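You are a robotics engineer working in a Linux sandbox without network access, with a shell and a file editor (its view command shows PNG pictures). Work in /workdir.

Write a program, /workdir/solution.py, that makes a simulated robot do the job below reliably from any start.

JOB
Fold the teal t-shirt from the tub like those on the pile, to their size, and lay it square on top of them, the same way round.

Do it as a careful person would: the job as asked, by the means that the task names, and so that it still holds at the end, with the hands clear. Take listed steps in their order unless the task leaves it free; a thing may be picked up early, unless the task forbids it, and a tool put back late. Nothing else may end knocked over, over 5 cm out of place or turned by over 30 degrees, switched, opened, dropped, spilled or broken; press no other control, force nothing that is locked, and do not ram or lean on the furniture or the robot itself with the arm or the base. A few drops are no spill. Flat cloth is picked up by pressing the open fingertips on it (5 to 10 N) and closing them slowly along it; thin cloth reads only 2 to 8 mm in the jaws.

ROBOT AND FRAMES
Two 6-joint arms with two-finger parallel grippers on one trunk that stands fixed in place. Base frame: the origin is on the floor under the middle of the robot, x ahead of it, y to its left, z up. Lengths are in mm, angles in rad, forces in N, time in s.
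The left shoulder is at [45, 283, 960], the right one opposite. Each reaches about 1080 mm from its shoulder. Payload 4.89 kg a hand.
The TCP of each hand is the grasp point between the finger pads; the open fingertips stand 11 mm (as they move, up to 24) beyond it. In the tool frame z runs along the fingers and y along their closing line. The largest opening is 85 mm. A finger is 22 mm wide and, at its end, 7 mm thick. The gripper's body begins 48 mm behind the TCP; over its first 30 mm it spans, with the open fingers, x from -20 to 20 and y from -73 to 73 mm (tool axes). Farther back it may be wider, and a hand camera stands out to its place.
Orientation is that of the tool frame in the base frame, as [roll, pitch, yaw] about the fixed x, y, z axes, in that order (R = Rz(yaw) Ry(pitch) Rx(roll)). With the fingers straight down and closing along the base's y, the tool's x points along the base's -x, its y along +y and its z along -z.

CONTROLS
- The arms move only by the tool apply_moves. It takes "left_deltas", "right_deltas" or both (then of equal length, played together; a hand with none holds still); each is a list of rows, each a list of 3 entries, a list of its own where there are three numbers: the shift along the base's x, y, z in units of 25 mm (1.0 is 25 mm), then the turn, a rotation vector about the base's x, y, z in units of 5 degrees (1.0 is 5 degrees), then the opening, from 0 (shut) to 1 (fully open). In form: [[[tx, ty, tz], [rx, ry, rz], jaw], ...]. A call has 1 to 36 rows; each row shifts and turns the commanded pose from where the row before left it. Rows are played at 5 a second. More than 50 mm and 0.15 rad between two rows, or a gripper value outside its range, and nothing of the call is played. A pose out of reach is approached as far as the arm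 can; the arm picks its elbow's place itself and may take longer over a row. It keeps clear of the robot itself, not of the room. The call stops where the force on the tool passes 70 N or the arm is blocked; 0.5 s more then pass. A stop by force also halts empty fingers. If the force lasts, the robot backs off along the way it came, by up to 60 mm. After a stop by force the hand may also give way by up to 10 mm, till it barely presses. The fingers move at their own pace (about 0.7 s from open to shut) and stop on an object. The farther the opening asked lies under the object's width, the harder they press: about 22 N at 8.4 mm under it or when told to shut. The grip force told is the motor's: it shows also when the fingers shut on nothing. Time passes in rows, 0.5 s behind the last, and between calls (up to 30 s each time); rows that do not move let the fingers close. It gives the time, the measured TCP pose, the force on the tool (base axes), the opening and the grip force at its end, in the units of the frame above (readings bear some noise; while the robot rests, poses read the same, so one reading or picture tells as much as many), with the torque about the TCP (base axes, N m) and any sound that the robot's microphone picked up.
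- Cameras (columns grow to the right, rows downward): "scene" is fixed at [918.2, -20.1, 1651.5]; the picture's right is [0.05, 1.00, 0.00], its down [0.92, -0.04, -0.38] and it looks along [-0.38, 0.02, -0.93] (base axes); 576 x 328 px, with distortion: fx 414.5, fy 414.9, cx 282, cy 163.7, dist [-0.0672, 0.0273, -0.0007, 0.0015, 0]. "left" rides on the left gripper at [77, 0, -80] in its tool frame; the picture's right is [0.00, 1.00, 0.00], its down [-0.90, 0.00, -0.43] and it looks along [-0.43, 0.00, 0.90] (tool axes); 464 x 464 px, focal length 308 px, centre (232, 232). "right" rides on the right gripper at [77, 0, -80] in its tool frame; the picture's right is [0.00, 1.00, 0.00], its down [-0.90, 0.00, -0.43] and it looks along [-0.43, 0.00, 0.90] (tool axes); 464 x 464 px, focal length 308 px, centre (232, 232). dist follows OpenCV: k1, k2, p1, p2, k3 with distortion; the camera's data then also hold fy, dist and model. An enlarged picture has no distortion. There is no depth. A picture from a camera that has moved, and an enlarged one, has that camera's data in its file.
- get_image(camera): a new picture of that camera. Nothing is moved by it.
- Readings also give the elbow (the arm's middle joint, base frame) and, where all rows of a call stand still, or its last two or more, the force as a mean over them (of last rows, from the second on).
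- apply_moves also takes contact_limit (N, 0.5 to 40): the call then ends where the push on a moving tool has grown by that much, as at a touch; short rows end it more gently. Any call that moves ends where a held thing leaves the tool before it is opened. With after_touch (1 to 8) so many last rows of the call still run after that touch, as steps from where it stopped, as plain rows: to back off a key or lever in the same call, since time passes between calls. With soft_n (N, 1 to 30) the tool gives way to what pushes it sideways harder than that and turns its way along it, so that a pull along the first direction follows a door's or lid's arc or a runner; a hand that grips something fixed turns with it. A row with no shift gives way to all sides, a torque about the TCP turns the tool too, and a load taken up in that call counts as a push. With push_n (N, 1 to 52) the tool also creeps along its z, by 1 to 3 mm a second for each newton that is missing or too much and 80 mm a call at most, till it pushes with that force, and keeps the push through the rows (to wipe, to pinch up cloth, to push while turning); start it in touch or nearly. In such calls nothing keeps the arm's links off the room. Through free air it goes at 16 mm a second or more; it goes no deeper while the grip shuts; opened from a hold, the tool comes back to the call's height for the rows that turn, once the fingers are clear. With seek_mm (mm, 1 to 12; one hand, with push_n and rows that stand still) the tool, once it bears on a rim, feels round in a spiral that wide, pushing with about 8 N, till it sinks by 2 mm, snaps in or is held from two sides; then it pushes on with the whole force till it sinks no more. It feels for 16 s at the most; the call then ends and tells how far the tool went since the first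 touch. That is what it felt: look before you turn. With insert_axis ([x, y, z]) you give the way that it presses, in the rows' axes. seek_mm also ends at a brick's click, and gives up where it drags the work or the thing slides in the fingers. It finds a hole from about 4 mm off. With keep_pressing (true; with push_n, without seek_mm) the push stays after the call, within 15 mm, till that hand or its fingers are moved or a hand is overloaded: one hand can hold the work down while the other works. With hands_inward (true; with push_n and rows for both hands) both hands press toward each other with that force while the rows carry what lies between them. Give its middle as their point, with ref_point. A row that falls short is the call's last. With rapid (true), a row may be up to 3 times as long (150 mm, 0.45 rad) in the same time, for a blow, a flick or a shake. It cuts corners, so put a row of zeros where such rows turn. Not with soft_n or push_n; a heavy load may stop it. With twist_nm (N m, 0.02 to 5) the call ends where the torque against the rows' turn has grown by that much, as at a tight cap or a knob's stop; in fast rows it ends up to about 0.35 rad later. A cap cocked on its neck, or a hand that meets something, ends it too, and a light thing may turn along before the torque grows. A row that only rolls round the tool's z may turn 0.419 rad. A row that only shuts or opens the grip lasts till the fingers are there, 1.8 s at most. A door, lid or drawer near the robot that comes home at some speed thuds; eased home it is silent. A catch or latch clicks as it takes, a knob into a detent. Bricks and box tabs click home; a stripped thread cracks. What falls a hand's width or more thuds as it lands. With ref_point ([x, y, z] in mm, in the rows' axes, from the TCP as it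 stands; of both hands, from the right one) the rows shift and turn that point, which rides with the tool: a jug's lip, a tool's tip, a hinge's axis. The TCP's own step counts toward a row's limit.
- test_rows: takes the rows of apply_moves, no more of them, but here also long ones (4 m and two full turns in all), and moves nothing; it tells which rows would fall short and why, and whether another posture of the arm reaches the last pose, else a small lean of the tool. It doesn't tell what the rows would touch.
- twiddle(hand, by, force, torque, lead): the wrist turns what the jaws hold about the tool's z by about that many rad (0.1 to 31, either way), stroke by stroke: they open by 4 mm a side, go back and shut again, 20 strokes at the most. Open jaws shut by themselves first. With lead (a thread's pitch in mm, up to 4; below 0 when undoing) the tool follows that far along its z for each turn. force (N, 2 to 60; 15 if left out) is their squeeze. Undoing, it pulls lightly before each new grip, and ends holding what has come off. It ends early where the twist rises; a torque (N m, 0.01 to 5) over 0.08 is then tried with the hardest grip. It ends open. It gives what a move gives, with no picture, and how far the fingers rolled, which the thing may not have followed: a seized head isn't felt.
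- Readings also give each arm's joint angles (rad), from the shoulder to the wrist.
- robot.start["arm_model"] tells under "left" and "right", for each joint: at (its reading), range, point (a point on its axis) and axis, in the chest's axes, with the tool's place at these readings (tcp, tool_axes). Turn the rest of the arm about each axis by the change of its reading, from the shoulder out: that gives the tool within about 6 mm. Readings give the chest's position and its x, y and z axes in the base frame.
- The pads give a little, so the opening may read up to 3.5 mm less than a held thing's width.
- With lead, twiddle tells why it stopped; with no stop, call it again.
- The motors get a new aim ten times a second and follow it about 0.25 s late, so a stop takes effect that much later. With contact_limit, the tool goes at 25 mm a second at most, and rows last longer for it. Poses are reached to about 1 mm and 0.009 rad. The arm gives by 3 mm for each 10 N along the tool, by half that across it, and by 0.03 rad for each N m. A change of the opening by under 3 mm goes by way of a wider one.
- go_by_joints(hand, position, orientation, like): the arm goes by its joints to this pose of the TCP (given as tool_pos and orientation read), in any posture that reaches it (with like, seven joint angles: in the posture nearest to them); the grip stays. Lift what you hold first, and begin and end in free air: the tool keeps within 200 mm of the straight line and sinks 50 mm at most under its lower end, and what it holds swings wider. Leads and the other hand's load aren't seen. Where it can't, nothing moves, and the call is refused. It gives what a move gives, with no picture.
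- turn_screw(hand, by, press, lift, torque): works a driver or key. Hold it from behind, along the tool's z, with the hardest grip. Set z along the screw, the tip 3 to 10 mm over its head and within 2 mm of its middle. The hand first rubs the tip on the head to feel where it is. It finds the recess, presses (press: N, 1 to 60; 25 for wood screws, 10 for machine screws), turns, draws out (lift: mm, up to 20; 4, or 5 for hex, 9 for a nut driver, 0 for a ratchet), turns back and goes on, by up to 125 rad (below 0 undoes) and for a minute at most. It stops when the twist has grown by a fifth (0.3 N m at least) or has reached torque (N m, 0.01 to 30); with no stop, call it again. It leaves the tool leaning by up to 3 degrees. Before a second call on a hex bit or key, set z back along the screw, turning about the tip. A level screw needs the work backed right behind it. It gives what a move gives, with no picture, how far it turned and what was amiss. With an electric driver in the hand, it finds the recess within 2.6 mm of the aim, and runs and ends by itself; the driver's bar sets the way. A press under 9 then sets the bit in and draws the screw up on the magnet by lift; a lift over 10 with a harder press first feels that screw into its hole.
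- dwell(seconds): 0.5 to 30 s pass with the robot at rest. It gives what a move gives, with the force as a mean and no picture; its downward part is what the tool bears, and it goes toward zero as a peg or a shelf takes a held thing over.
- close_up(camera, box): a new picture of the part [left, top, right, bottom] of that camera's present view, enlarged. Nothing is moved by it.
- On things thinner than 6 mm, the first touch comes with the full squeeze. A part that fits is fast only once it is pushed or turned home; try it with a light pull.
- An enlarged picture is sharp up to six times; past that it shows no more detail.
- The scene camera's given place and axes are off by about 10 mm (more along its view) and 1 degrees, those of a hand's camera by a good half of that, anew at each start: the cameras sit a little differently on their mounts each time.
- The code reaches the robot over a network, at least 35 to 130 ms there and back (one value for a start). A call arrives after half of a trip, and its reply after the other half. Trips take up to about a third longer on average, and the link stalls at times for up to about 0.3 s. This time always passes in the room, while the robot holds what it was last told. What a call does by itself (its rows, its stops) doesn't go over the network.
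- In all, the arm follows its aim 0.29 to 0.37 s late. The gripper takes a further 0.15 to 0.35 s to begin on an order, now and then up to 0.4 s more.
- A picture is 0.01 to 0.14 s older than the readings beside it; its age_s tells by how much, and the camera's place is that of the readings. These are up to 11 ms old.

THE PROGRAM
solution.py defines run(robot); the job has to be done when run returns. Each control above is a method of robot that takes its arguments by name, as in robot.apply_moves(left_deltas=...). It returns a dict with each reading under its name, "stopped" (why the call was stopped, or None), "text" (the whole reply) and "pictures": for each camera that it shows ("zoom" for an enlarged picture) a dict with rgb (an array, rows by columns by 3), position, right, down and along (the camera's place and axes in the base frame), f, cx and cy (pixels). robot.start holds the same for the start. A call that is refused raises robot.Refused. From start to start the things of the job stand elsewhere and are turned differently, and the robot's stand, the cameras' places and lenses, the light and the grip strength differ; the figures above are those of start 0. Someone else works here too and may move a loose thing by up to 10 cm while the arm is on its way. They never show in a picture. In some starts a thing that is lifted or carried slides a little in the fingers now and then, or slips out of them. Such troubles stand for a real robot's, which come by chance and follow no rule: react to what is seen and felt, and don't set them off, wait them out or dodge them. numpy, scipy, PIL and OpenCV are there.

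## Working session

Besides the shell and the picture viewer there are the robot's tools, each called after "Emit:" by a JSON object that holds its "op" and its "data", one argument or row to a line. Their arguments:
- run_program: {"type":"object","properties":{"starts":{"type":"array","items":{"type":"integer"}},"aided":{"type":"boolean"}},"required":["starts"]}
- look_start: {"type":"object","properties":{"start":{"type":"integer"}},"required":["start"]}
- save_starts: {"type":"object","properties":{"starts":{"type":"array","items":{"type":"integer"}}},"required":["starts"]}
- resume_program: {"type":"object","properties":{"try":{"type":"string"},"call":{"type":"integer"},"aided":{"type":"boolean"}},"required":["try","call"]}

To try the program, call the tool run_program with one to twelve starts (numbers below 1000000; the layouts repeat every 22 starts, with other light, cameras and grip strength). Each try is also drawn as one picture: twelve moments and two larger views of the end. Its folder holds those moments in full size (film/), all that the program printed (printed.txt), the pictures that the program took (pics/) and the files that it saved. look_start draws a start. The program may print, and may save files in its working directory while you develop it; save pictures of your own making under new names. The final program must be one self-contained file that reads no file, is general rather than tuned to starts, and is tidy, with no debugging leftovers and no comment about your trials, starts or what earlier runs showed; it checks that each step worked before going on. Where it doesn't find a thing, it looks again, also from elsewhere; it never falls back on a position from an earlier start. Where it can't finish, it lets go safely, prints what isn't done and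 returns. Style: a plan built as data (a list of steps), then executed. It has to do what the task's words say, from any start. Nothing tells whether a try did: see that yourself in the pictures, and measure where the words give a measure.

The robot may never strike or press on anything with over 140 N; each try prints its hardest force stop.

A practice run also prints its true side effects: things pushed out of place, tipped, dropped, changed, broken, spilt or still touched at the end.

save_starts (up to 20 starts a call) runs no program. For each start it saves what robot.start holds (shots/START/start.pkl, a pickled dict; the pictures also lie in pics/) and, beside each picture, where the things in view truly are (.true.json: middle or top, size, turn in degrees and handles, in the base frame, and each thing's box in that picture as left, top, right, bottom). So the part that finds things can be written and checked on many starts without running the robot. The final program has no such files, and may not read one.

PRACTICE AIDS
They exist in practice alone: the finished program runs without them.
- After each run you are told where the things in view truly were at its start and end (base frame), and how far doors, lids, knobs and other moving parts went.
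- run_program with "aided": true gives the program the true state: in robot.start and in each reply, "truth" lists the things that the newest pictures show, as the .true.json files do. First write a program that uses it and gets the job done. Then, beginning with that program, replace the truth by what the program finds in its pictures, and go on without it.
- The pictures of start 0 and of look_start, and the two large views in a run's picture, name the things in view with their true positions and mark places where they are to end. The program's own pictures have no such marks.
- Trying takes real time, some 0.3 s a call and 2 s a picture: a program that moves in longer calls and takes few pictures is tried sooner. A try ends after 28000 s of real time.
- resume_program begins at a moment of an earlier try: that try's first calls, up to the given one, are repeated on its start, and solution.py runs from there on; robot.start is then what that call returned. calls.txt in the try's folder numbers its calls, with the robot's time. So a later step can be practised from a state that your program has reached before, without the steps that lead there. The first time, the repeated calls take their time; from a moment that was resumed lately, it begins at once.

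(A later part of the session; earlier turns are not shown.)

```bash
cd /workdir/src; cat a_arms.py b_sight.py
```

```text
"""Unfold a crumpled t-shirt, fold it like those on the pile and lay it on top of them."""
from itertools import product

import cv2
import numpy as np
from scipy import ndimage
from scipy.optimize import least_squares
from scipy.spatial.transform import Rotation

LEFT, RIGHT = HANDS = "left", "right"
SIDE = {LEFT: 1, RIGHT: -1}
UP = np.array([0.0, 0.0, 1.0])


class Trouble(Exception):
    """A step did not work."""


def unit(v):
    v = np.asarray(v, float)
    return v / np.linalg.norm(v)


def heading(degrees):
    return np.stack([np.cos(np.radians(degrees)), np.sin(np.radians(degrees))], axis=-1)


def bearing(v):
    return np.degrees(np.arctan2(np.asarray(v)[..., 1], np.asarray(v)[..., 0]))


def left_of(v):
    return np.array([-v[1], v[0]])


def nearest_turn(angle, to, period=360.0):
    return to + (angle - to + period / 2) % period - period / 2


def dot(a, b):
    return (a * b).sum(axis=-1)


class Box:
    """A rectangle on the table: its middle, the unit vector along it, its length and its width."""

    def __init__(self, middle, way, length=0.0, width=0.0):
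        self.middle, self.way, self.length, self.width = np.array(middle, float), unit(way), length, width

    def point(self, along, across=0.0):
        return self.middle + along * self.way + across * left_of(self.way)

    def local(self, points):
        return (np.asarray(points) - self.middle) @ np.stack([self.way, left_of(self.way)], axis=1)

    def distance(self, points):
        return np.linalg.norm((abs(self.local(points)) - (self.length / 2, self.width / 2)).clip(0), axis=-1)


# ---------------------------------------------------------------- arms
# A pose is [x, y, z, yaw, lean_x, lean_y]: the place of the shut fingertips, which point down,
# are turned by yaw and then lean by so many degrees toward x and y. They close across the yaw's
# heading, and the hand's camera sits behind it.

ARM_FOOT = {LEFT: np.array([60.0, 420.0, 960.0]), RIGHT: np.array([60.0, -420.0, 960.0])}
UPPER_ARM, FOREARM, WRIST_STEP, ARM_SIDESTEP, TOOL_LENGTH = 425.0, 392.0, 100.0, 134.0, 266.0
SHUT_TIPS = 24.0            # how far the shut fingertips stand beyond the TCP
LINK_BALLS = [(65, 2), (62, 6), (60, 2), (48, 7), (45, 2), (45, 2)]     # radius and number, link by link
HAND_BALLS = np.array([[0, 0, -224, 42], [0, 0, -184, 42], [0, 0, -144, 42],
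                       [0, 45, -86, 28], [0, -45, -86, 28], [77, 0, -112, 28]], float)
RADII = np.r_[np.repeat(*zip(*LINK_BALLS)), HAND_BALLS[:, 3]]
BRISK, CARRY, GENTLE = 95.0, 45.0, 25.0     # mm a row
STILL = [[0, 0, 0], [0, 0, 0]]


def pose(xy, z, yaw, lean=(0.0, 0.0)):
    return np.array([xy[0], xy[1], z, yaw, lean[0], lean[1]], float)


def raised(p, by):
    return p + np.array([0, 0, by, 0, 0, 0])


def tool_turn(p):
    lean = Rotation.from_rotvec(p[..., [5, 4, 3]] * (1, -1, 0), degrees=True)
    return lean * Rotation.from_rotvec(p[..., 3:4] * UP, degrees=True) * Rotation.from_euler("y", np.pi)


def outward(hand, xy):
    return unit(np.asarray(xy[:2]) - ARM_FOOT[hand][:2])


def wrist_yaw(hand, xy, yaw, period=360.0):
    """Of the equal yaws, the one nearest the middle of the wrist's range."""
    return nearest_turn(yaw, bearing(outward(hand, xy)) + 12 * SIDE[hand], period)


class Posture:
    """How an arm stands for each of many poses: its stretch, its wrist's twist and balls that fill it."""

    def __init__(self, hand, poses):
        poses = np.atleast_2d(poses)
        axes = tool_turn(poses).as_matrix()
        fingers, foot = axes[..., 2], ARM_FOOT[hand]
        self.wrist = poses[:, :3] - TOOL_LENGTH * fingers
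        reach = self.wrist - foot
        radius = np.hypot(reach[:, 0], reach[:, 1]).clip(ARM_SIDESTEP)
        swing = bearing(reach) + SIDE[hand] * np.degrees(np.arcsin(ARM_SIDESTEP / radius))
        ahead = np.c_[heading(swing), 0 * swing]
        inward = SIDE[hand] * np.cross(ahead, UP)
        pitch = np.arctan2(dot(fingers, ahead), -fingers[:, 2])[:, None]
        step = np.cos(pitch) * ahead + np.sin(pitch) * UP
        out, up = dot(reach - WRIST_STEP * step, ahead).clip(1), (reach - WRIST_STEP * step)[:, 2]
        span = np.hypot(out, up)
        self.stretch = span / (UPPER_ARM + FOREARM)
        twist = np.degrees(np.arctan2(-dot(axes[..., 1], step), -dot(axes[..., 0], step)))
        self.twist = nearest_turn(twist, poses[:, 3] - swing)
        rise = (np.arctan2(up, out) + np.arccos(
            ((span ** 2 + UPPER_ARM ** 2 - FOREARM ** 2) / (2 * span * UPPER_ARM)).clip(-1, 1)))[:, None]
        shoulder = foot + ARM_SIDESTEP * inward
        elbow = shoulder + UPPER_ARM * (np.cos(rise) * ahead + np.sin(rise) * UP)
        knuckle = self.wrist - WRIST_STEP * step
        joints = [foot, shoulder, elbow, elbow - ARM_SIDESTEP * inward, knuckle - ARM_SIDESTEP * inward, knuckle, self.wrist]
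        balls = [a + (b - a) * (k + 1) / n for a, b, (_, n) in zip(joints, joints[1:], LINK_BALLS) for k in range(n)]
        self.balls = np.stack(balls + [poses[:, :3] + axes @ ball[:3] for ball in HAND_BALLS], axis=1)


def in_reach(hand, p):
    return 0.22 < Posture(hand, p).stretch[0] < 0.965


def eased(n):
    """Speeds for n rows that start softly and end more softly still."""
    return np.minimum(np.arange(1, n + 1) / 2, np.arange(n, 0, -1) ** 1.5 / 5).clip(0, 1)


class Arms:
    """Moves the hands along paths of poses, clear of each other and of the room."""

    def __init__(self, robot):
        self.robot = robot
        self.now = robot.start
        self.jaw = {h: min(1.0, self.now[h + "_width"] / 85.0) for h in HANDS}
        self.floor, self.wall, self.blocks = 0.0, 1e4, {}

    def at(self, hand):
        turn = Rotation.from_euler("xyz", self.now[hand + "_orientation"])
        fingers = turn.apply(UP)
        tips = self.now[hand + "_tool_pos"] + SHUT_TIPS * fingers
        lean = fingers[:2] / max(1e-9, np.hypot(*fingers[:2])) * np.degrees(np.arccos(min(1, -fingers[2])))
        p = pose(tips, tips[2], 0, lean)
        p[3] = -(tool_turn(p).inv() * turn).as_rotvec(degrees=True)[2]
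        twist = Posture(hand, p).twist[0]
        p[3] += nearest_turn(twist, 0) - twist
        return p

    def width(self, hand):
        return self.now[hand + "_width"]

    def strain(self, pairs):
        """How badly each pair of poses breaks the arms' limits or comes too near to anything."""
        flat = pairs.reshape(-1, 2, 6)
        left, right = postures = [Posture(hand, flat[:, k]) for k, hand in enumerate(HANDS)]
        a, b = left.balls.astype(np.float32), right.balls.astype(np.float32)
        apart = np.sqrt((dot(a, a)[:, :, None] + dot(b, b)[:, None] - 2 * a @ b.transpose(0, 2, 1)).clip(0))
        faults = [(50 - (apart - (RADII[:, None] + RADII).astype(np.float32)).min(axis=(1, 2))) / 5]
        for k, arm in enumerate(postures):
            balls, radii = arm.balls[:, -10:], RADII[-10:]
            free = np.minimum(balls[..., 2] - self.floor, self.wall - 25 - balls[..., 0])
            for box, top in self.blocks.values():
                free = np.minimum(free, np.hypot(box.distance(balls[..., :2]), (balls[..., 2] - top).clip(0)) - 5)
            faults += [(arm.stretch - 0.96) / 0.005, (0.25 - arm.stretch) / 0.01, (180 - arm.wrist[:, 0]) / 8,
                       (abs(arm.twist) - 162) / 2, (np.hypot(*flat[:, k, 4:].T) - 60) / 2, (14 - (free - radii).min(axis=1)) / 2]
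        return (np.clip(faults, 0, None) ** 2).sum(axis=0).reshape(pairs.shape[:-2])

    def settle(self, wishes, moving, pinching=False):
        """Turns and leans the moving hands as little as frees them of strain. wishes holds options
        of stations of pose pairs; gives the best option. A pinch keeps both fingertips level."""
        chance = np.random.default_rng(0)
        best, moving = wishes.copy(), np.array([h in moving for h in HANDS])
        for spread in np.geomspace(24, 1.5, 16):
            nudges = chance.normal(size=(40, 1, 1, 2, 3)) * moving[:, None] * (chance.random((40, 1, 1, 2, 1)) < 0.7)
            nudges[0] = 0
            trials = best + np.concatenate([0 * nudges, spread * nudges], axis=-1)
            if pinching:
                first = trials[:, :, 0]
                level = heading(first[..., 3])
                first[..., moving, 4:] = (level * dot(first[..., 4:], level)[..., None])[..., moving, :]
            change = trials - wishes
            others = np.pad(best - wishes, [(0, 0), (1, 1), (0, 0), (0, 0)], "edge")
            strain = self.strain(trials)
            cost = strain + (change ** 2 + (change - others[:, :-2]) ** 2 + (change - others[:, 2:]) ** 2).sum(axis=(-1, -2)) / 400
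            pick = cost.argmin(axis=0)[None]
            best = np.take_along_axis(trials, pick[..., None, None], axis=0)[0]
        option = cost.min(axis=0).sum(axis=1).argmin()
        return best[option], np.take_along_axis(strain, pick, axis=0)[0, option].max()

    def paired(self, paths):
        """The hands' paths side by side; a hand whose path has ended, or that has none, waits."""
        count = max(len(path) for path in paths.values())
        return np.stack([(list(paths.get(h, [])) + [paths.get(h, [self.at(h)])[-1]] * count)[:count] for h in HANDS], axis=1)

    def plan(self, routes):
        """The handiest of several routes that begin with a pinch, with either side of each hand ahead."""
        options = []
        for route in routes:
            for halves in product((-90, 90), repeat=len(route)):
                turned = {}
                for (hand, path), half in zip(route.items(), halves):
                    path = np.array(path)
                    yaw = (path[:, 3].min() + path[:, 3].max()) / 2
                    path[:, 3] += wrist_yaw(hand, path[:, :2].mean(axis=0), yaw - half, 180) + half - yaw
                    turned[hand] = path
                options.append(self.paired(turned))
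        best, strain = self.settle(np.array(options), routes[0], pinching=True)
        if strain > 30:
            raise Trouble("the hands cannot get at the cloth")
        return {h: list(best[:, HANDS.index(h)]) for h in routes[0]}

    def play(self, rows, **options):
        for first in range(0, len(next(iter(rows.values()))), 36):
            part = {h: r[first:first + 36] for h, r in rows.items()}
            self.now = self.robot.apply_moves(**{h + "_deltas": r for h, r in part.items()}, **options)
            self.jaw.update({h: r[-1][2] for h, r in part.items()})
            if self.now["stopped"]:
                break
        return self.now["stopped"]

    def move(self, paths, pace=CARRY, jaw=None, release=None, exact=False, **options):
        """Takes each hand through its poses, all in step, easing in and out. jaw sets openings on
        the way. release opens hands that far before they start, and keeps it for the first leg."""
        release = release or {}
        jaw = {**self.jaw, **release, **(jaw or {})}
        corners = self.paired({h: [self.at(h), *path] for h, path in paths.items()})
        per_row = np.array([pace] * 3 + [7.5 * max(1.0, pace / CARRY)] * 3)

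        def durations(way):
            return np.linalg.norm((np.diff(way, axis=0) / per_row).reshape(-1, 4, 3), axis=2).max(axis=1) + 1e-3

        pieces = (durations(corners) * pace // 170).astype(int) + 1
        way = np.concatenate([corners[:1]] + [np.linspace(a, b, n + 1)[1:] for a, b, n in zip(corners, corners[1:], pieces)])
        if not exact and self.strain(way[1:]).max() > 1:
            way[1:] = self.settle(way[None, 1:], paths)[0]
        marks = np.r_[0, np.cumsum(durations(way))]
        n = int(marks[-1]) + 2
        while eased(n).sum() < marks[-1]:
            n += 1
        times = np.r_[0, np.cumsum(eased(n))] / eased(n).sum() * marks[-1]
        rows = {}
        for hand in paths:
            steps = np.stack([np.interp(times, marks, column) for column in way[:, HANDS.index(hand)].T], axis=1)
            turns = tool_turn(steps)
            shifts = np.diff(steps[:, :3] - SHUT_TIPS * turns.apply(UP), axis=0) / 25
            rolls = (turns[1:] * turns[:-1].inv()).as_rotvec(degrees=True) / 5
            early = float(release.get(hand, jaw[hand]))
            openings = np.where((times[:-1] < marks[pieces[0]]) & (len(pieces) > 1), early, float(jaw[hand]))
            rows[hand] = [STILL + [early]] * bool(release) + [
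                list(row) for row in zip(shifts.tolist(), rolls.tolist(), openings.tolist())]
        if pace > CARRY:
            options["rapid"] = True
        return self.play(rows, **options)

    def set_jaws(self, jaw):
        return self.play({h: [STILL + [float(j)]] * 2 for h, j in jaw.items()})


# ---------------------------------------------------------------- pictures

CAMERA_IN_TOOL = np.array([77.0, 0.0, -80.0 - SHUT_TIPS])
CLEAR_RAY = np.array([-0.2, 0.0, 0.98])     # the middle of what the fingers leave free, in tool axes


def look_pose(hand, xy, z, height, yaw):
    """A pose from which the hand's camera, so high over z, has xy in the clear part of its view."""
    for lean in range(-8, 50, 2):
        p = pose(xy, z, wrist_yaw(hand, xy, yaw), heading(yaw) * min(lean, 0) + outward(hand, xy) * max(lean, 0))
        turn = tool_turn(p)
        ray = turn.apply(CLEAR_RAY)
        p[:3] += ray * height / ray[2] - turn.apply(CAMERA_IN_TOOL)
        if in_reach(hand, p):
            break
    return p


class View:
    """A hand camera's picture. mount is the camera's small turn (degrees) and shift on its bracket."""

    def __init__(self, picture, mount):
        self.rgb = np.ascontiguousarray(picture["rgb"])
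        self.f, self.middle = picture["f"], np.array([picture["cx"], picture["cy"]]) - 0.5
        self.told_axes = np.stack([picture["right"], picture["down"], picture["along"]], axis=1)
        self.told_place = np.array(picture["position"], float)
        self.mount = mount
        rows, columns = np.indices(self.rgb.shape[:2]) / len(self.rgb)
        self.clear = ((rows < 0.58) | (abs(columns - 0.5) < 0.22)) & (rows < 0.95)
        self.features = None

    def placed(self, mount):
        return (self.told_place + self.told_axes @ mount[3:],
                self.told_axes @ Rotation.from_rotvec(mount[:3], degrees=True).as_matrix())

    def pixels(self, points):
        place, axes = self.placed(self.mount)
        local = (points - place) @ axes
        return (self.f * local[..., :2] / np.maximum(local[..., 2:], 1e-3) + self.middle).clip(-1e4, 1e4)

    def find_features(self):
        if self.features is None:
            sift = cv2.SIFT_create(1500, contrastThreshold=0.008)
            spots, looks = sift.detectAndCompute(cv2.cvtColor(self.rgb, cv2.COLOR_RGB2GRAY), self.clear.astype(np.uint8))
            pixels = np.array([s.pt for s in spots]).reshape(-1, 2) - 0.25
            self.features = np.c_[(pixels - self.middle) / self.f, np.ones(len(pixels))], looks
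        return self.features


def calibrate(views, mount):
    """Fits one camera's mount so that the views' rays meet, and gives the points where they do."""
    pairs = []
    for i, one in enumerate(views):
        for j, other in enumerate(views[:i]):
            (rays_a, looks_a), (rays_b, looks_b) = one.find_features(), other.find_features()
            if len(rays_a) > 1 and len(rays_b) > 1 and (one.mount is mount or other.mount is mount):
                pairs += [(i, j, *rays_a[best.queryIdx], *rays_b[best.trainIdx])
                          for best, second in cv2.BFMatcher().knnMatch(looks_a, looks_b, k=2)
                          if best.distance < 0.8 * second.distance]
    if len(pairs) < 60:
        raise Trouble("the pictures show too little in common")

    def meet(trial, pairs):
        places, axes = map(np.array, zip(*[v.placed(trial if v.mount is mount else v.mount) for v in views]))
        i, j = pairs[:, :2].astype(int).T
        a, b = np.einsum("nij,nj->ni", axes[i], pairs[:, 2:5]), np.einsum("nij,nj->ni", axes[j], pairs[:, 5:])
        normal, base = np.cross(a, b), places[j] - places[i]
        size = (normal ** 2).sum(axis=1) + 1e-12
        along = (np.cross(base, b) * normal).sum(axis=1) / size
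        return (base * normal).sum(axis=1) / np.sqrt(size), places[i] + a * along[:, None]

    pairs = np.array(pairs)
    miss, points = meet(np.zeros(6), pairs)
    pairs = pairs[(abs(miss) < 25) & (points[:, 2] > 400) & (points[:, 2] < 1000)]
    likely = np.array([0.6, 0.6, 0.6, 5, 5, 5])
    mount[:] = least_squares(lambda m: np.r_[meet(m, pairs)[0], m / likely], np.zeros(6), loss="cauchy", f_scale=1.5).x
    miss, points = meet(mount, pairs)
    return points[abs(miss) < 1.5]


def tint(rgb):
    """Red and blue against green, as logarithms: the same in light and shade."""
    level = np.log(np.asarray(rgb, np.float32) + 3)
    return level[..., [0, 2]] - level[..., [1]]


class Chart:
    """A level plane seen from straight above, in cells of so many mm."""

    def __init__(self, low, high, z, cell):
        self.low, self.cell, self.z = np.array(low, float), cell, z
        self.xy = self.low + cell * np.stack(np.indices(np.ceil((np.array(high) - self.low) / cell).astype(int)), axis=-1)

    def draw(self, view):
        """The view's colours on the plane, and which cells it sees."""
        pixels = view.pixels(np.dstack([self.xy, np.full(self.xy.shape[:2], self.z)])).astype(np.float32)
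        rgb = cv2.remap(cv2.GaussianBlur(view.rgb, (0, 0), 0.6), pixels, None, cv2.INTER_LINEAR)
        return rgb, cv2.remap(view.clear.astype(np.uint8), pixels, None, cv2.INTER_NEAREST) > 0

    def outline(self, mask):
        rings = cv2.findContours(mask.astype(np.uint8), cv2.RETR_EXTERNAL, cv2.CHAIN_APPROX_NONE)[0]
        return self.low + self.cell * max(rings, key=len)[:, 0, ::-1]

    def area(self, mask):
        return mask.sum() * self.cell ** 2

    def value(self, grid, points):
        cells = (np.asarray(points, float) - self.low) / self.cell
        return ndimage.map_coordinates(grid.astype(np.float32), np.moveaxis(np.atleast_2d(cells), -1, 0), order=1)


def disc(radius):
    return cv2.getStructuringElement(cv2.MORPH_ELLIPSE, (2 * radius + 1, 2 * radius + 1))


def opened(mask, radius):
    return cv2.morphologyEx(mask.astype(np.uint8), cv2.MORPH_OPEN, disc(radius)) > 0


def closed(mask, radius):
    return cv2.morphologyEx(mask.astype(np.uint8), cv2.MORPH_CLOSE, disc(radius)) > 0


def largest(mask):
    labels, count = ndimage.label(mask)
    if not count:
        return mask
    return ndimage.binary_fill_holes(labels == 1 + np.argmax(np.bincount(labels.ravel())[1:]))


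def hull_of(mask):
    hull = np.zeros(mask.shape, np.uint8)
    if mask.any():
        cv2.fillConvexPoly(hull, cv2.convexHull(np.argwhere(mask)[:, ::-1].astype(np.int32)), 1)
    return hull > 0
```

```bash
cd /workdir/src; cat c_table.py d_cloth.py
```

```text
TUB_HEIGHT = 70.0


def is_teal(rgb):
    red, blue = np.moveaxis(tint(rgb), -1, 0)
    return (red < -0.3) & (blue > -0.35) & (blue < 0.2)


def is_red(rgb):
    red, blue = np.moveaxis(tint(rgb), -1, 0)
    return (red > 0.6) & (blue > -0.45)


def warmth(rgb):
    return -np.diff(tint(rgb), axis=-1)[..., 0]


def box_round(outline, way):
    """The rectangle that fits an outline's four sides, with its length about along way."""
    turn = nearest_turn(cv2.minAreaRect(outline.astype(np.float32))[2], bearing(way), 90)
    box = Box(outline.mean(axis=0), heading(turn))
    for _ in range(3):
        local = box.local(outline)
        low, high = np.percentile(local, [3, 97], axis=0)
        local -= (low + high) / 2
        half, places, slopes = (high - low) / 2, np.zeros((2, 2)), []
        for axis in (0, 1):
            for k, sign in enumerate((-1, 1)):
                side = local[(sign * local[:, axis] > half[axis] / 2) & (abs(local[:, 1 - axis]) < 0.8 * half[1 - axis])]
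                if len(side) < 5:
                    raise Trouble("an outline has no four sides")
                places[axis, k] = np.median(side[:, axis])
                slopes.append(np.polyfit(side[:, 1 - axis], side[:, axis], 1)[0] * (1 if axis else -1))
        turn += np.degrees(np.arctan(np.median(slopes)))
        box = Box(box.point(*((low + high) / 2 + places.mean(axis=1))), heading(turn), *(places[:, 1] - places[:, 0]))
    return box


class Table:
    """The table as the first views show it: its height and edges, and about where things are on it."""

    def __init__(self, views, points):
        heights = np.arange(400.0, 1000.0)
        self.z = heights[np.exp(-((points[:, 2:] - heights) / 4) ** 2).sum(axis=0).argmax()]
        self.chart = chart = Chart((100, -600), (1300, 1600), self.z, 5)
        drawn = [chart.draw(v) for v in views]
        seen = np.sum([sees for _, sees in drawn], axis=0)
        colours = np.concatenate([rgb[sees] for rgb, sees in drawn])
        warm = warmth(colours[~is_red(colours)])
        self.wood = np.median(warm[warm > (np.percentile(warm, 10) + np.percentile(warm, 90)) / 2])

        def share(test):
            return np.sum([test(rgb) & sees for rgb, sees in drawn], axis=0) / np.maximum(seen, 1)

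        self.bare = share(self.is_wood) > 0.49
        top = largest(opened(self.bare | (share(is_red) > 0.5), 4))
        if chart.area(top) < 3e5:
            raise Trouble("the table was not found")
        x, y = np.where(top[..., None], chart.xy, np.nan).transpose(2, 0, 1)
        columns, rows = top.sum(axis=0) > 40, top.sum(axis=1) > 40
        self.low = np.array([np.median(np.nanmin(x[:, columns], axis=0)), np.percentile(np.nanmin(y[rows], axis=1), 30)])
        self.high = np.array([np.percentile(np.nanmax(x[:, columns], axis=0), 70), np.median(np.nanmax(y[rows], axis=1))])
        on = self.holds(chart.xy, 5)
        teal, red = on & (share(is_teal) > 0.5), on & (share(is_red) > 0.5)
        pale = on & (share(self.is_pale) > 0.5)
        blobs = {"shirt": largest(opened(teal, 1)), "pile": largest(opened(red, 1)), "tub": largest(opened(pale, 9))}
        self.places = {name: chart.xy[blob].mean(axis=0) for name, blob in blobs.items() if chart.area(blob) > 8000}
        movable = cv2.dilate((blobs["shirt"] | blobs["tub"]).astype(np.uint8), disc(14)) > 0
        self.taken = opened(on & (seen > 0) & ~self.bare & ~movable, 2)

    def is_wood(self, rgb):
        return (warmth(rgb) > self.wood - 0.26) & ~is_red(rgb)

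    def is_pale(self, rgb):
        return (warmth(rgb) <= self.wood - 0.26) & (warmth(rgb) > self.wood - 0.72) & ~is_teal(rgb)

    def holds(self, xy, margin=0.0):
        return ((xy > self.low + margin) & (xy < self.high - margin)).all(axis=-1)


def find_tub(table, view, near, way):
    """The tub's rim, from a view above it."""
    chart = Chart(near - 320, near + 320, table.z + TUB_HEIGHT, 2)
    rgb, sees = chart.draw(view)
    eye = view.placed(view.mount)[0]
    behind = eye[:2] + (chart.xy - eye[:2]) * (eye[2] - table.z) / (eye[2] - chart.z)
    rim = largest(opened(table.is_pale(rgb) & sees & table.holds(behind, 10), 10))
    if chart.area(rim) < 20000:
        raise Trouble("the tub was not found")
    return box_round(chart.outline(rim), way)


def find_pile(view, near, z):
    """The pile's top at its height: a box that runs toward the collar."""
    chart = Chart(near - 300, near + 300, z, 1.5)
    rgb, sees = chart.draw(view)
    top = hull_of(largest(closed(opened(closed(is_red(rgb), 3) & sees, 1), 16)))
    printed = chart.xy[ndimage.binary_erosion(top, iterations=6) & (tint(rgb)[..., 0] < 0.4)]
    if chart.area(top) < 20000 or len(printed) < 50:
        raise Trouble("the pile was not found")
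    return box_round(chart.outline(top), chart.xy[top].mean(axis=0) - printed.mean(axis=0))


BODY_WIDTH, BODY_LENGTH = 345.0, 468.0      # a flat t-shirt, at the hem and from the hem to the collar


class Cloth:
    """The teal shirt as one view shows it."""

    def __init__(self, view, near, z):
        self.chart = chart = Chart(near - 480, near + 480, z, 2)
        rgb, sees = chart.draw(view)
        teal = opened(is_teal(rgb) & sees, 1)
        self.mask = largest(closed(teal, 4))
        self.area = chart.area(self.mask)
        self.found = self.area > 6000
        if self.found:
            self.outline = chart.outline(self.mask)
            self.points = chart.xy[::2, ::2][self.mask[::2, ::2]]
            self.middle = self.points.mean(axis=0)
            white = rgb[..., [0, 2]].min(axis=-1) > 0.95 * np.median(rgb[teal & self.mask, 1])
            self.printed = chart.xy[white & ~teal & closed(self.mask, 22)]
            self.red = chart.area(opened(is_red(rgb) & sees & ~self.mask, 1))

    def tip(self, end, depth=30.0):
        """Where to pinch the tip of the cloth at a point of its outline, and the yaw to do it with."""
        distance = np.linalg.norm(self.points - end, axis=1)
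        return self.points[distance < depth].mean(axis=0), bearing(self.points[distance < 2 * depth].mean(axis=0) - end)

    def bulk(self, end):
        """How much cloth lies round a point of the outline: little at a sharp tip."""
        return (np.linalg.norm(self.points - end, axis=1) < 60).sum()

    def end_toward(self, way):
        return self.outline[np.argmax(self.outline @ way)]

    def end_of(self, line, inset):
        """The point of a line that lies so far inside the outline, where the line leaves the cloth."""
        along, across = line.local(self.points).T
        on = along[abs(across) < 7]
        if len(on) < 20:
            raise Trouble("the shirt does not lie as expected")
        return line.point(on.max() + 2 - inset)


def line_through(points, way):
    """The line that fits points, running about along way, and how far they stray from it."""
    if len(points) < 10:
        raise Trouble("an edge of the shirt was not found")
    dx, dy, x, y = cv2.fitLine(points.astype(np.float32), cv2.DIST_HUBER, 3, 0.01, 0.01).ravel()
    line = Box((x, y), np.array([dx, dy]) * np.sign(way @ (dx, dy)))
    return line, np.percentile(abs(line.local(points)[:, 1]), 92)


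def lower_body(cloth, way):
    """How well the cloth's end behind way fills a hem's width, and the frame of that end."""
    along, across = Box(cloth.middle, way).local(cloth.points).T
    hem = np.percentile(along, 0.7) - 2
    lower = along < hem + 190
    right, left = np.percentile(across[lower], [0.7, 99.3]) + [-2, 2]
    misfit = max(0, abs((left - right) / BODY_WIDTH - 0.96) - 0.07)
    frame = Box(Box(cloth.middle, way).point(hem, (left + right) / 2), way, along.max() + 2 - hem, left - right)
    return lower.sum() * 16 / (190 * (left - right)) - misfit, frame


class Body:
    """The shirt, found by its square lower end. frame starts at the hem and runs to the collar;
    a side is 1 for the frame's left and -1 for its right."""

    def __init__(self, cloth, ways=heading(np.arange(0, 360, 3))):
        self.fill, self.frame = max((lower_body(cloth, way) for way in ways), key=lambda found: found[0])
        self.cloth = cloth
        self.along, self.across = self.frame.local(cloth.outline).T

    def corner(self, side):
        return self.cloth.outline[np.argmax(np.where(self.along < 130, side * self.across - self.along, -np.inf))]

    def cuff(self, side):
        upper = self.along > self.frame.length / 2
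        return self.cloth.outline[np.argmax(np.where(upper, side * self.across + 0.3 * self.along, -np.inf))]

    def sleeve(self, side):
        """How far a cuff stands out beyond the body."""
        return side * self.frame.local(self.cuff(side))[1] - self.frame.width / 2

    def edge(self, side, upto=200):
        picked = (self.along > 40) & (self.along < upto) & (side * self.across > 0)
        return line_through(self.cloth.outline[picked], self.frame.way)

    def bluntness(self, side):
        """How far a corner of the hem falls short of a square one."""
        return np.linalg.norm(self.corner(side) - self.frame.point(0, side * self.frame.width / 2))

    def is_square(self):
        """Whether the lower body lies open, with straight sides and both of its corners."""
        return (self.fill > 0.96 and self.frame.length > 290 and self.frame.width > 300
                and all(self.bluntness(side) < 48 and self.edge(side)[1] < 7 for side in (1, -1)))

    def is_flat(self):
        sleeves = sorted(self.sleeve(side) for side in (1, -1))
        return self.is_square() and self.frame.length > 430 and self.cloth.area > 140000 and sleeves[0] > 15 and sleeves[1] > 60

    def face_up(self):
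        """Whether the print is up. A yoke that has fallen over the body shows the other face."""
        shown = len(self.cloth.printed)
        if self.is_square() and self.frame.length < 350 and shown < 12:
            return True
        return shown > 700

    def centre_line(self):
        """The line from the middle of the hem to the middle of the collar."""
        hem = (self.corner(1) + self.corner(-1)) / 2
        collar = self.across[self.along > self.frame.length - 24]
        return Box(hem, self.frame.point(self.frame.length, (collar.min() + collar.max()) / 2) - hem)
```

```bash
cd /workdir/src; head -c 29000 e_job.py
```

```text
# ---------------------------------------------------------------- routes for held cloth

def carried(spots, stations):
    """Takes the hands along as one. A station: their middle, their turn so far, their height, their lean."""
    middle = np.mean([p[:2] for p in spots.values()], axis=0)
    return {h: [pose(Box(xy, heading(turn)).point(*(p[:2] - middle)), z, p[3] + turn, lean) for xy, turn, z, lean in stations]
            for h, p in spots.items()}


def joined(*routes):
    return {h: [p for route in routes for p in np.atleast_2d(route[h])] for h in routes[0]}


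def hung_and_laid(spots, z, end, way, depth):
    """Lifts an edge till the cloth hangs so deep, and lays the cloth out along way and toward
    the robot, so that the middle between the hands comes down at end."""
    middle = (spots[LEFT][:2] + spots[RIGHT][:2]) / 2
    turn = nearest_turn(bearing(way) - 90 - bearing(spots[LEFT] - spots[RIGHT]), 0)
    start = end - (depth + 20) * way
    return carried(spots, [(middle, 0, z + 0.7 * depth, (0, 0)), ((middle + start) / 2, turn / 2, z + depth + 35, (0, 0)),
                           (start, turn, z + depth + 25, (0, 0)), (end - (depth / 2 + 25) * way, turn, z + depth / 2 + 10, -15 * way),
                           (end - 35 * way, turn, z + 40, -28 * way), (end, turn, z + 17, -30 * way)])


def turned_over(spots, z, crease, drop):
    """Takes held cloth over a crease, whose way is the way that the flap goes."""
    return {h: [pose(p[:2] - crease.way * crease.local(p[:2])[0] * share, z + max(drop, -crease.local(p[:2])[0] * height),
                     p[3], crease.way * lean)
                for share, height, lean in ((0.4, 0.62, 10), (1, 0.82, 0), (1.55, 0.62, -15), (2, 0, -28))]
            for h, p in spots.items()}


def on_an_arc(box, goal):
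    """The places of a box that slides to a goal, turning evenly."""
    turn, chord = nearest_turn(bearing(goal.way) - bearing(box.way), 0), goal.middle - box.middle
    return [Box(box.middle + t * chord - np.radians(turn) * t * (1 - t) / 2 * left_of(chord),
                heading(bearing(box.way) + t * turn), box.length, box.width) for t in np.linspace(0, 1, 7)]


def misfit(box, goal):
    """How far a box lies from a goal, and by how many degrees it is turned."""
    return np.linalg.norm(box.middle - goal.middle), abs(nearest_turn(bearing(box.way) - bearing(goal.way), 0))


# ---------------------------------------------------------------- the job

SURVEY = [((620, 0), -90), ((620, 650), -90), ((560, 400), 0), ((620, 300), 90), ((620, 1000), 90)]
SURVEY_LEVEL, SURVEY_HEIGHT = 750.0, 650.0
WORK_BEARING = -5.0         # the shirt is laid along this line, which both arms can follow
OPEN_TIPS = 13.0            # how far the open fingertips stand behind the shut ones
PILE_ROUNDING = np.array([12.0, 8.0])       # how much longer and wider a folded shirt is than its top looks
TAKE_UP = 12.0              # how far a pinch and the bend of a fold draw a crease inward


class Job:
    def __init__(self, robot):
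        self.robot, self.arms = robot, Arms(robot)
        self.mounts = {LEFT: np.zeros(6), RIGHT: np.zeros(6)}
        self.holding = set()
        self.tub_home = self.pile_home = None
        self.stacked = False
        self.standby = pose((430, min(self.arms.at(RIGHT)[1], -330)), 1100, 0)

    # ------------------------------------------------------------ looking

    def go(self, paths, pace=CARRY, **options):
        stopped = self.arms.move(paths, pace, **options)
        if stopped and "contact_limit" not in options:
            raise Trouble(stopped)
        for hand in self.holding:
            if self.arms.width(hand) < 0.9:
                raise Trouble(f"the {hand} hand lost the cloth")

    def look(self, xy, z, height, yaw, hand=LEFT):
        """Takes a picture from above a point, with the right hand out of the way if it is free."""
        paths = {hand: [look_pose(hand, xy, z, height, yaw)]}
        if hand == LEFT and RIGHT not in self.holding:
            paths[RIGHT] = [self.standby]
        self.go(paths, BRISK, jaw={hand: 1.0})
        return View(self.robot.get_image(camera=hand)["pictures"][hand], self.mounts[hand])

    def see_shirt(self, near=None, thickness=4.0, height=620.0, yaw=WORK_BEARING, hand=LEFT):
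        near = self.work.point(-60) if near is None else near
        z = self.table.z + thickness
        cloth = Cloth(self.look(near, z, height, yaw, hand), near, z)
        if not cloth.found:
            raise Trouble("the shirt is not in view")
        return cloth

    def survey(self):
        arms = self.arms
        self.go({RIGHT: [self.standby], LEFT: [pose(arms.at(LEFT), 1180, 0)]}, BRISK, jaw={LEFT: 1, RIGHT: 1})
        views = [self.look(xy, SURVEY_LEVEL, SURVEY_HEIGHT, yaw) for xy, yaw in SURVEY]
        table = Table(views, calibrate(views, self.mounts[LEFT]))
        self.work = Box((max(table.low[0] + 270, 520, 520 + 0.2 * table.low[1]), table.low[1] + 275), heading(WORK_BEARING))
        self.standby = pose((430, table.low[1] - 260), table.z + 340, 30)
        near = table.places["pile"]
        close = [self.look(near, table.z + 40, 400, bearing(outward(LEFT, near)) + turn) for turn in (75, -75)]
        points = calibrate(views + close, self.mounts[LEFT])
        self.table = table = Table(views, points)
        above = points[(np.linalg.norm(points[:, :2] - near, axis=1) < 90) & (points[:, 2] > table.z + 5), 2]
        if len(above) < 8:
            raise Trouble("the pile's height was not found")
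        self.pile_z = np.median(above)
        self.pile = find_pile(close[-1], near, self.pile_z)
        arms.floor, arms.wall, arms.blocks["pile"] = table.z, table.high[0], (self.pile, self.pile_z)
        self.length, self.width = PILE_ROUNDING + (self.pile.length, self.pile.width)
        between = (table.places["shirt"] + table.places["tub"]) / 2
        others = [self.look(between, table.z, 450, yaw, RIGHT) for yaw in (100, -10)]
        calibrate(views + others, self.mounts[RIGHT])

    def feel_table(self):
        """Touches a bare spot, since the hands and the cameras differ a little about heights."""
        table = self.table
        bare = table.chart.xy[ndimage.binary_erosion(table.bare, disc(22)) & table.holds(table.chart.xy, 110)]
        xy = bare[np.argmin(np.linalg.norm(bare - self.work.point(0, 200), axis=1))]
        spot = pose(xy, table.z - OPEN_TIPS, bearing(outward(LEFT, xy)))
        self.go({LEFT: [raised(spot, 200), raised(spot, 45)], RIGHT: [self.standby]}, BRISK, jaw={LEFT: 1.0})
        touched = self.arms.move({LEFT: [raised(spot, -20)]}, GENTLE, exact=True, contact_limit=3)
        felt = self.arms.at(LEFT)[2] + OPEN_TIPS
        self.go({LEFT: [raised(spot, 170)]}, BRISK)
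        if not touched or abs(felt - table.z) > 19:
            raise Trouble("the table was not felt where it was seen")
        self.z = self.arms.floor = felt
        self.pile_top = felt + self.pile_z - table.z + 5

    # ------------------------------------------------------------ the tub

    def see_tub(self, near, turn):
        view = self.look(near, self.table.z + TUB_HEIGHT, 420, bearing(outward(LEFT, near)))
        tub = find_tub(self.table, view, near, heading(turn))
        if tub.width > tub.length:
            tub = Box(tub.middle, heading(nearest_turn(bearing(tub.way) + 90, turn, 180)), tub.width, tub.length)
        return tub, Cloth(view, near, self.table.z + 20)

    def slide_tub(self, tub, cloth, routes):
        """Takes the tub by a long wall and slides it along the handiest route of middles and bearings."""
        z, options = self.z + TUB_HEIGHT - 44, []
        for route in routes:
            boxes = [tub] + [Box(middle, heading(turn), tub.length, tub.width) for middle, turn in route]
            turns = [bearing(b.way) for b in boxes]
            yaw = wrist_yaw(LEFT, route[0][0], (turns[0] + turns[-1]) / 2, 180) - (turns[0] + turns[-1]) / 2
            for along, across in product((0, -45, 45), (tub.width / 2 - 3, 3 - tub.width / 2)):
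                path = [pose(b.point(along, across), z, yaw + turn) for b, turn in zip(boxes, turns)]
                stretch = Posture(LEFT, path).stretch
                spare = min(0.97 - stretch.max(), stretch.min() - 0.24, 0.02)
                crowded = cloth.found and np.linalg.norm(cloth.points - path[0][:2], axis=1).min() < 55
                cost = crowded - spare + abs(along) * 1e-4 + abs(turns[-1] - turns[0]) * 1e-5 + path[-1][0] * 1e-5
                options.append((cost, path, boxes[-1]))
        _, path, end = min(options, key=lambda o: o[0])
        self.arms.blocks.pop("tub", None)
        self.go({LEFT: [raised(path[0], 120), raised(path[0], 55)]}, BRISK, jaw={LEFT: 0.55})
        self.go({LEFT: path[:1]}, GENTLE, exact=True, contact_limit=8)
        self.arms.set_jaws({LEFT: 0})
        self.go({LEFT: path[1:]}, 40, exact=True)
        self.go({LEFT: [raised(self.arms.at(LEFT), 100)]}, release={LEFT: 0.4})
        self.arms.blocks["tub"] = end, self.z + TUB_HEIGHT
        return bearing(end.way)

    def park_tub(self):
        table = self.table
        self.tub_home, cloth = self.see_tub(table.places["tub"], 0)
        tub = self.tub_home
        x = min(table.high[0] - tub.width / 2 - 25, 910 + tub.width / 2)
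        beside = table.chart.xy[table.taken & (table.chart.xy[..., 0] > x - tub.width / 2 - 20)][:, 1]
        y = min(table.low[1] + 750, *beside[beside > table.low[1] + 450]) - tub.length / 2 - 30
        self.tub_bend, self.tub_park = np.array([tub.middle[0] + 80, y - 50]), np.array([x, y])
        routes = [[(self.tub_bend, turn / 2), (self.tub_park - (60, 0), turn), (self.tub_park, turn)] for turn in (-90, 90)]
        self.tub_turn = self.slide_tub(tub, cloth, routes)

    def return_tub(self):
        tub, cloth = self.see_tub(self.tub_park, self.tub_turn)
        self.slide_tub(tub, cloth, [[(self.tub_park - (60, 0), self.tub_turn), (self.tub_bend, self.tub_turn / 2),
                                     (self.tub_home.middle, bearing(self.tub_home.way))]])

    # ------------------------------------------------------------ the pile

    def see_top(self):
        """The teal shirt on the pile, and its box."""
        near = self.pile.middle
        cloth = self.see_shirt(near, self.pile_z - self.table.z + 12, 430, bearing(outward(LEFT, near)))
        return cloth, box_round(cloth.outline, self.pile.way)

    def see_pile(self):
        near = self.pile.middle
        if self.stacked:
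            top = self.see_top()[1]
            self.pile = Box(top.middle, top.way, self.pile.length, self.pile.width)
        else:
            self.pile = find_pile(self.look(near, self.pile_z, 430, bearing(outward(LEFT, near))), near, self.pile_z)
        self.arms.blocks["pile"] = self.pile, self.pile_top

    def slide_pile(self, goal):
        """Pushes the pile to a goal with the open fingers, upright and low against one of its sides."""
        arms, boxes, options = self.arms, on_an_arc(self.pile, goal), []
        side = -np.sign(self.pile.local(goal.middle)[1])
        top = self.pile_top - 13 + 12 * self.stacked
        leans = np.radians(np.arange(3, -32, -3))
        for half in (-90, 90):
            turn = bearing(boxes[3].way)
            yaw, path, cost = wrist_yaw(LEFT, boxes[3].middle, turn + half) - turn, [], 0.0
            for box in boxes:
                arms.blocks["pile"] = box, top
                poses = [pose(box.point(0, side * (box.width / 2 + 8 + 40 * max(0, -np.sin(lean)))),
                              self.z + 4 - OPEN_TIPS * np.cos(lean) + 11 * abs(np.sin(lean)), bearing(box.way) + yaw,
                              -side * np.degrees(lean) * left_of(box.way)) for lean in leans]
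                costs = arms.strain(arms.paired({LEFT: poses})) - leans
                path.append(poses[costs.argmin()])
                cost += costs.min() + abs(Posture(LEFT, path[-1]).twist[0]) / 1000
            options.append((cost, path))
        path = min(options, key=lambda o: o[0])[1]
        first, last = [np.r_[side * 32 * left_of(box.way), 0, 0, 0, 0] for box in (boxes[0], goal)]
        arms.blocks["pile"] = self.pile, top
        self.go({LEFT: [raised(path[0] + first, 190), raised(path[0] + first, 85)]}, BRISK, jaw={LEFT: 1.0})
        stopped = arms.move({LEFT: [path[0] + first]}, GENTLE, exact=True, contact_limit=4)
        stopped = stopped or arms.move({LEFT: path}, GENTLE, exact=True, contact_limit=15)
        self.pile = min(boxes, key=lambda box: np.linalg.norm(box.point(0, side * box.width / 2) - arms.at(LEFT)[:2]))
        self.go({LEFT: [raised(arms.at(LEFT) + last, 4), raised(arms.at(LEFT) + last, 150)]}, exact=True)
        self.see_pile()

    def fetch_pile(self):
        """Brings the pile to where both hands reach it, beside the folded shirt."""
        self.see_pile()
        pile, outline = self.pile, self.cloth.outline
        self.pile_home = self.pile_home or pile
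        x = max(self.table.low[0] + 150, 440)
        for y in np.arange(max(400, outline[:, 1].mean()), pile.middle[1] - 40, 10):
            square = 2 * (bearing(np.array([x, y]) - pile.middle) + 90) - bearing(pile.way)
            station = Box((x, y), heading(np.clip(-12, square - 20, square + 20)), pile.length, pile.width)
            if station.distance(outline).min() > 22:
                self.slide_pile(station)
                if misfit(self.pile, station)[0] > 60:
                    raise Trouble("the pile would not slide")
                return

    def return_pile(self):
        if self.pile_home is None:
            return
        self.slide_pile(self.pile_home)
        off, turned = misfit(self.pile, self.pile_home)
        if off > 35 or turned > 15:
            raise Trouble("the pile is not back in its place")

    # ------------------------------------------------------------ handling cloth

    def spot(self, xy, yaw, lean=(0.0, 0.0)):
        return pose(xy, self.z, yaw, lean)

    def pinch(self, routes, opening=0.5):
        """Pinches the cloth at the start of the handiest route and gives the rest of that route."""
        arms, route = self.arms, self.arms.plan(routes)
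        self.go({h: [raised(path[0], 140), raised(path[0], 55)] for h, path in route.items()}, BRISK,
                jaw={h: opening for h in route})
        empty = list(route)
        for attempt in range(3):
            above = {h: [route[h][0] - np.r_[9 * tool_turn(route[h][0]).apply(UP), 0, 0, 0]] for h in empty}
            self.go(above, exact=True, release={h: min(1.0, opening + 0.12 * attempt) for h in empty if attempt})
            jaws = [arms.jaw[empty[0]]] + list(np.linspace(arms.jaw[empty[0]], 0, 5)) + [0]
            arms.play({h: [STILL + [float(j)] for j in jaws] for h in empty}, push_n=7 + attempt)
            empty = [h for h in empty if arms.width(h) < 1.7]
            if not empty:
                self.holding |= set(route)
                return {h: path[1:] for h, path in route.items()}
        raise Trouble(f"the {empty[0]} hand pinched no cloth")

    def let_go(self, away=(0.0, 0.0), hands=HANDS):
        """Opens the hands and draws them off the cloth, first along it and then up."""
        hands = [h for h in hands if h in self.holding]
        self.holding -= set(hands)
        aside = {h: self.arms.at(h) + np.r_[away, 6, 0, 0, 0] for h in hands}
        self.go({h: [p, raised(p, 110)] for h, p in aside.items()}, release={h: 0.4 for h in hands})

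    def work_cloth(self, routes, away, pace=40):
        self.go(self.pinch(routes), pace)
        self.let_go(away)

    def trail(self):
        """Lets the shirt hang from the left hand and draws it out along the table; gives the line."""
        z = self.z
        start = np.array([max(self.table.low[0] + 230, 500), self.table.low[1] + 100])
        end = start + (110, 530)
        yaw = wrist_yaw(LEFT, end, bearing(end - start), 180)
        self.go({LEFT: [raised(self.arms.at(LEFT), 200), pose(start, z + 530, yaw),
                        pose(start + 0.95 * (end - start), z + 50, yaw), pose(end, z + 14, yaw)]})
        return start, end

    def pinch_tips(self, cloth, ends):
        self.pinch([{h: [self.spot(*cloth.tip(end))] for h, end in ends.items()}])

    def spread(self, depth, shift=0.0, ahead=None):
        """Lifts the shirt with both hands, pulls the held edge straight and lays the shirt out away
        from the robot. A hand that is ahead goes further, to draw out a sleeve."""
        arms, work, z = self.arms, self.work, self.z
        spots = {h: arms.at(h) for h in HANDS}
        span = np.linalg.norm((spots[LEFT] - spots[RIGHT])[:2]) - 38
        yaws = {h: nearest_turn(WORK_BEARING + 90, p[3].clip(-120, 120), 180) for h, p in spots.items()}

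        def hold(along, height, lead=0.0):
            return {h: pose(work.point(along + lead * (h == ahead), shift + s * span / 2 + max(0, span / 2 - 215)),
                            z + height, yaws[h], -s * (25 + height / 30) * left_of(work.way)) for h, s in SIDE.items()}

        last = min(215, depth - 210)
        first = last - depth - 25
        start = hold(first, depth + 25)
        turn = nearest_turn(WORK_BEARING + 90 - bearing(spots[LEFT] - spots[RIGHT]), 0)
        middle = (spots[LEFT] + spots[RIGHT])[:2] / 2
        lift = carried(spots, [((middle + work.point(first, shift)) / 2, turn / 2, z + 90 + depth / 2, (0, 0))])
        for h in HANDS:
            lift[h][0][3:] = (spots[h] + start[h])[3:] / 2
        self.go({h: [raised(spots[h], 150), lift[h][0], start[h]] for h in HANDS})
        reach = (min(520, span + 190) - span) / 2
        self.go({h: [arms.at(h) + np.r_[s * reach * left_of(work.way), 0, 0, 0, 0]] for h, s in SIDE.items()}, 12, contact_limit=3)
        span = np.linalg.norm((arms.at(LEFT) - arms.at(RIGHT))[:3]) - 14
        self.go(joined(hold(first + 20, depth + 5), hold(last - 30, 55, 10), hold(last, 14, 30)))
        self.let_go()

    # ------------------------------------------------------------ unfolding

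    def shake_out(self):
        """Hangs the shirt by its lowest tip twice over and lays it out between the last two tips."""
        cloth = self.see_shirt(self.table.places["shirt"], height=480)
        self.pinch_tips(cloth, {LEFT: cloth.end_toward(heading(-150))})
        start, end = self.trail()
        self.let_go()
        cloth = self.see_shirt((start + end) / 2)
        self.pinch_tips(cloth, {LEFT: cloth.end_toward(start - end)})
        start, end = self.trail()
        cloth = self.see_shirt(end + unit(start - end) * 440, height=430, yaw=bearing(end - start), hand=RIGHT)
        self.pinch_tips(cloth, {RIGHT: cloth.end_toward(start - end)})
        self.spread(380)

    def lay_by_a_side(self, body):
        """Lays the shirt out again by the hem corner and the cuff of one side, face down if the arms allow."""
        cloth, work, square = body.cloth, self.work, body.is_square()
        if square:
            sides = [(body.corner(side), body.cuff(side)) for side in (1, -1)]
        else:
            far = [cloth.end_toward(work.way / 2 + side * left_of(work.way)) for side in (1, -1)]
            sides = [(min(far, key=cloth.bulk), cloth.end_toward(-work.way))]
        holds = []
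        for hem, cuff in sides:
            for ends, ahead in (({RIGHT: hem, LEFT: cuff}, LEFT), ({RIGHT: cuff, LEFT: hem}, RIGHT)):
                line = ends[LEFT] - ends[RIGHT]
                turn = abs(nearest_turn(WORK_BEARING + 90 - bearing(line), 0))
                same_face = left_of(line) @ (cloth.middle - ends[RIGHT]) > 0
                reach = np.linalg.norm(ends[RIGHT] - ARM_FOOT[RIGHT][:2])
                holds.append((2 * (turn > 125 or reach > 1050) + (same_face == body.face_up()) + reach / 1e4, ends, ahead))
        _, ends, ahead = min(holds, key=lambda hold: hold[0])
        if np.linalg.norm(ends[LEFT] - ends[RIGHT]) < 200:
            raise Trouble("the shirt lies in a heap")
        self.pinch_tips(cloth, ends)
        self.spread(455, -10 if square and ahead == LEFT else 65, ahead if square else None)

    def lay_flat(self):
        """Gets the shirt to lie flat and face down, with its collar to the left or the right."""
        for attempt in range(5):
            self.body = body = Body(self.see_shirt())
            if body.is_flat() and not body.face_up() and abs(body.frame.way[1]) > 0.85:
                self.collar = int(np.sign(body.frame.way[1]))
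                return
            if attempt < (4 if body.is_square() else 2):
                self.lay_by_a_side(body)
            else:
                raise Trouble("the shirt will not lie flat")

    # ------------------------------------------------------------ folding

    def fold_in(self, side, line, distance):
        """Turns a side of the shirt in by its hem corner and cuff, over a crease so far from a line."""
        body = self.body
        crease = Box(line.point(0, side * (distance + TAKE_UP)), -side * left_of(line.way))
        ends = zip((RIGHT, LEFT), (body.corner(side), body.cuff(side))[::self.collar])
        spots = {h: self.spot(*body.cloth.tip(end), 15 * crease.way) for h, end in ends}
        self.work_cloth([joined(spots, turned_over(spots, self.z, crease, 18))], 30 * crease.way, 32)
        self.cloth = self.see_shirt(crease.point(120) + line.way * BODY_LENGTH / 2, 6, 560)
        self.body = Body(self.cloth, [line.way])

    def fold_far_side(self):
        far = -self.collar
        self.fold_in(far, self.body.centre_line(), self.width / 2)
        edge, stray = self.body.edge(far, 380)
        self.edge = Box(edge.point(edge.local(self.body.frame.middle)[0]), edge.way)
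        if stray > 16 or abs(self.body.frame.width - (BODY_WIDTH + self.width) / 2) > 45:
            raise Trouble("the far side did not fold straight")

    def fold_near_side(self):
        self.fold_in(self.collar, self.edge, self.width)
        self.strip = strip = box_round(self.cloth.outline, np.array([0.0, 1.0]))
        if abs(strip.width / self.width - 1) > 0.18 or strip.distance(self.cloth.outline).max() > 50:
            raise Trouble("the near side did not fold straight")

    def fold_in_half(self):
        """Draws the strip taut by its right end and lays that end on the other."""
        cloth, strip, way = self.cloth, self.strip, self.strip.way
        along = strip.local(cloth.outline)[:, 0]
        left_end = strip.point(along.max())[1]
        pull = left_end - max(self.table.low[1] + 265, min(left_end - 70, 330)) + max(0, BODY_LENGTH - np.ptp(along))
        flap = BODY_LENGTH - self.length if self.collar == 1 else self.length
        crease = Box(strip.point(along.min() - pull + flap - TAKE_UP / 2), way)
        corners = [self.spot(cloth.end_of(Box(strip.point(0, side * (strip.width / 2 - 22)), -way), 18), bearing(way) + HALF_YAW)
                   for side in (1, -1)]
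        routes = []
        for hands in (HANDS, HANDS[::-1]):
            spots = dict(zip(hands, corners))
            drawn = {h: pose(p[:2] - pull * way, self.z + 30, p[3], 20 * way) for h, p in spots.items()}
            routes.append(joined(spots, drawn, turned_over(drawn, self.z, crease, 26)))
        self.work_cloth(routes, 30 * way, 36)
        self.see_packet(crease.point(self.length / 2), way)

    def see_packet(self, near, way):
        self.cloth = self.see_shirt(near, 14, 450)
        self.packet = packet = box_round(self.cloth.outline, way)
        if abs(packet.length / self.length - 1) > 0.2 or abs(packet.width / self.width - 1) > 0.2:
            raise Trouble("the folded shirt has not the pile's size")

    # ------------------------------------------------------------ stacking

    def lay_on_pile(self, z):
        """Lifts the folded shirt by the corners of its fold and lays it on the pile, print up."""
        cloth, packet, pile = self.cloth, self.packet, self.pile
        hands = HANDS if len(cloth.printed) > 250 else HANDS[::-1]
        spots = {h: pose(cloth.end_of(Box(packet.point(0, side * (packet.width / 2 - 26)), -packet.way), EDGE_INSET), z, bearing(packet.way) + 90)
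                 for h, side in zip(hands, (1, -1))}
        end = pile.point(EDGE_INSET + 3 - packet.length / 2)
        self.work_cloth([joined(spots, hung_and_laid(spots, self.pile_top + 4, end, -pile.way, packet.length - EDGE_INSET))], -30 * pile.way, 32)
        self.cloth, self.packet = self.see_top()

    def stack(self):
        self.see_packet(self.packet.middle, self.packet.way)
        self.lay_on_pile(self.z)
        off, turned = misfit(self.packet, self.pile)
        if off > 70:
            raise Trouble("the shirt did not land on the pile")
        if off > REDO[0] or turned > REDO[1]:
            self.lay_on_pile(self.pile_top)
        self.stacked = True

    def stand_back(self):
        self.go({LEFT: [pose((450, self.work.middle[1] + 200), self.z + 350, 0)], RIGHT: [self.standby]}, BRISK)

    def recover(self):
        """Sets down and lets go whatever the hands hold, and lifts them clear."""
        arms, held = self.arms, [h for h in HANDS if arms_holds(self.arms, h)]
        self.holding.clear()
        if held:
            arms.move({h: [pose(arms.at(h), min(arms.at(h)[2], self.z + 120), arms.at(h)[3], arms.at(h)[4:])] for h in held})
        arms.set_jaws({h: max(0.5, arms.jaw[h]) for h in HANDS})
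        arms.move({h: [raised(arms.at(h), max(0, self.z + 250 - arms.at(h)[2]))] for h in HANDS})


def arms_holds(arms, hand):
    return arms.jaw[hand] == 0 and arms.width(hand) > 0.9


HALF_YAW, EDGE_INSET, REDO = 90, 14, (15, 6)
```

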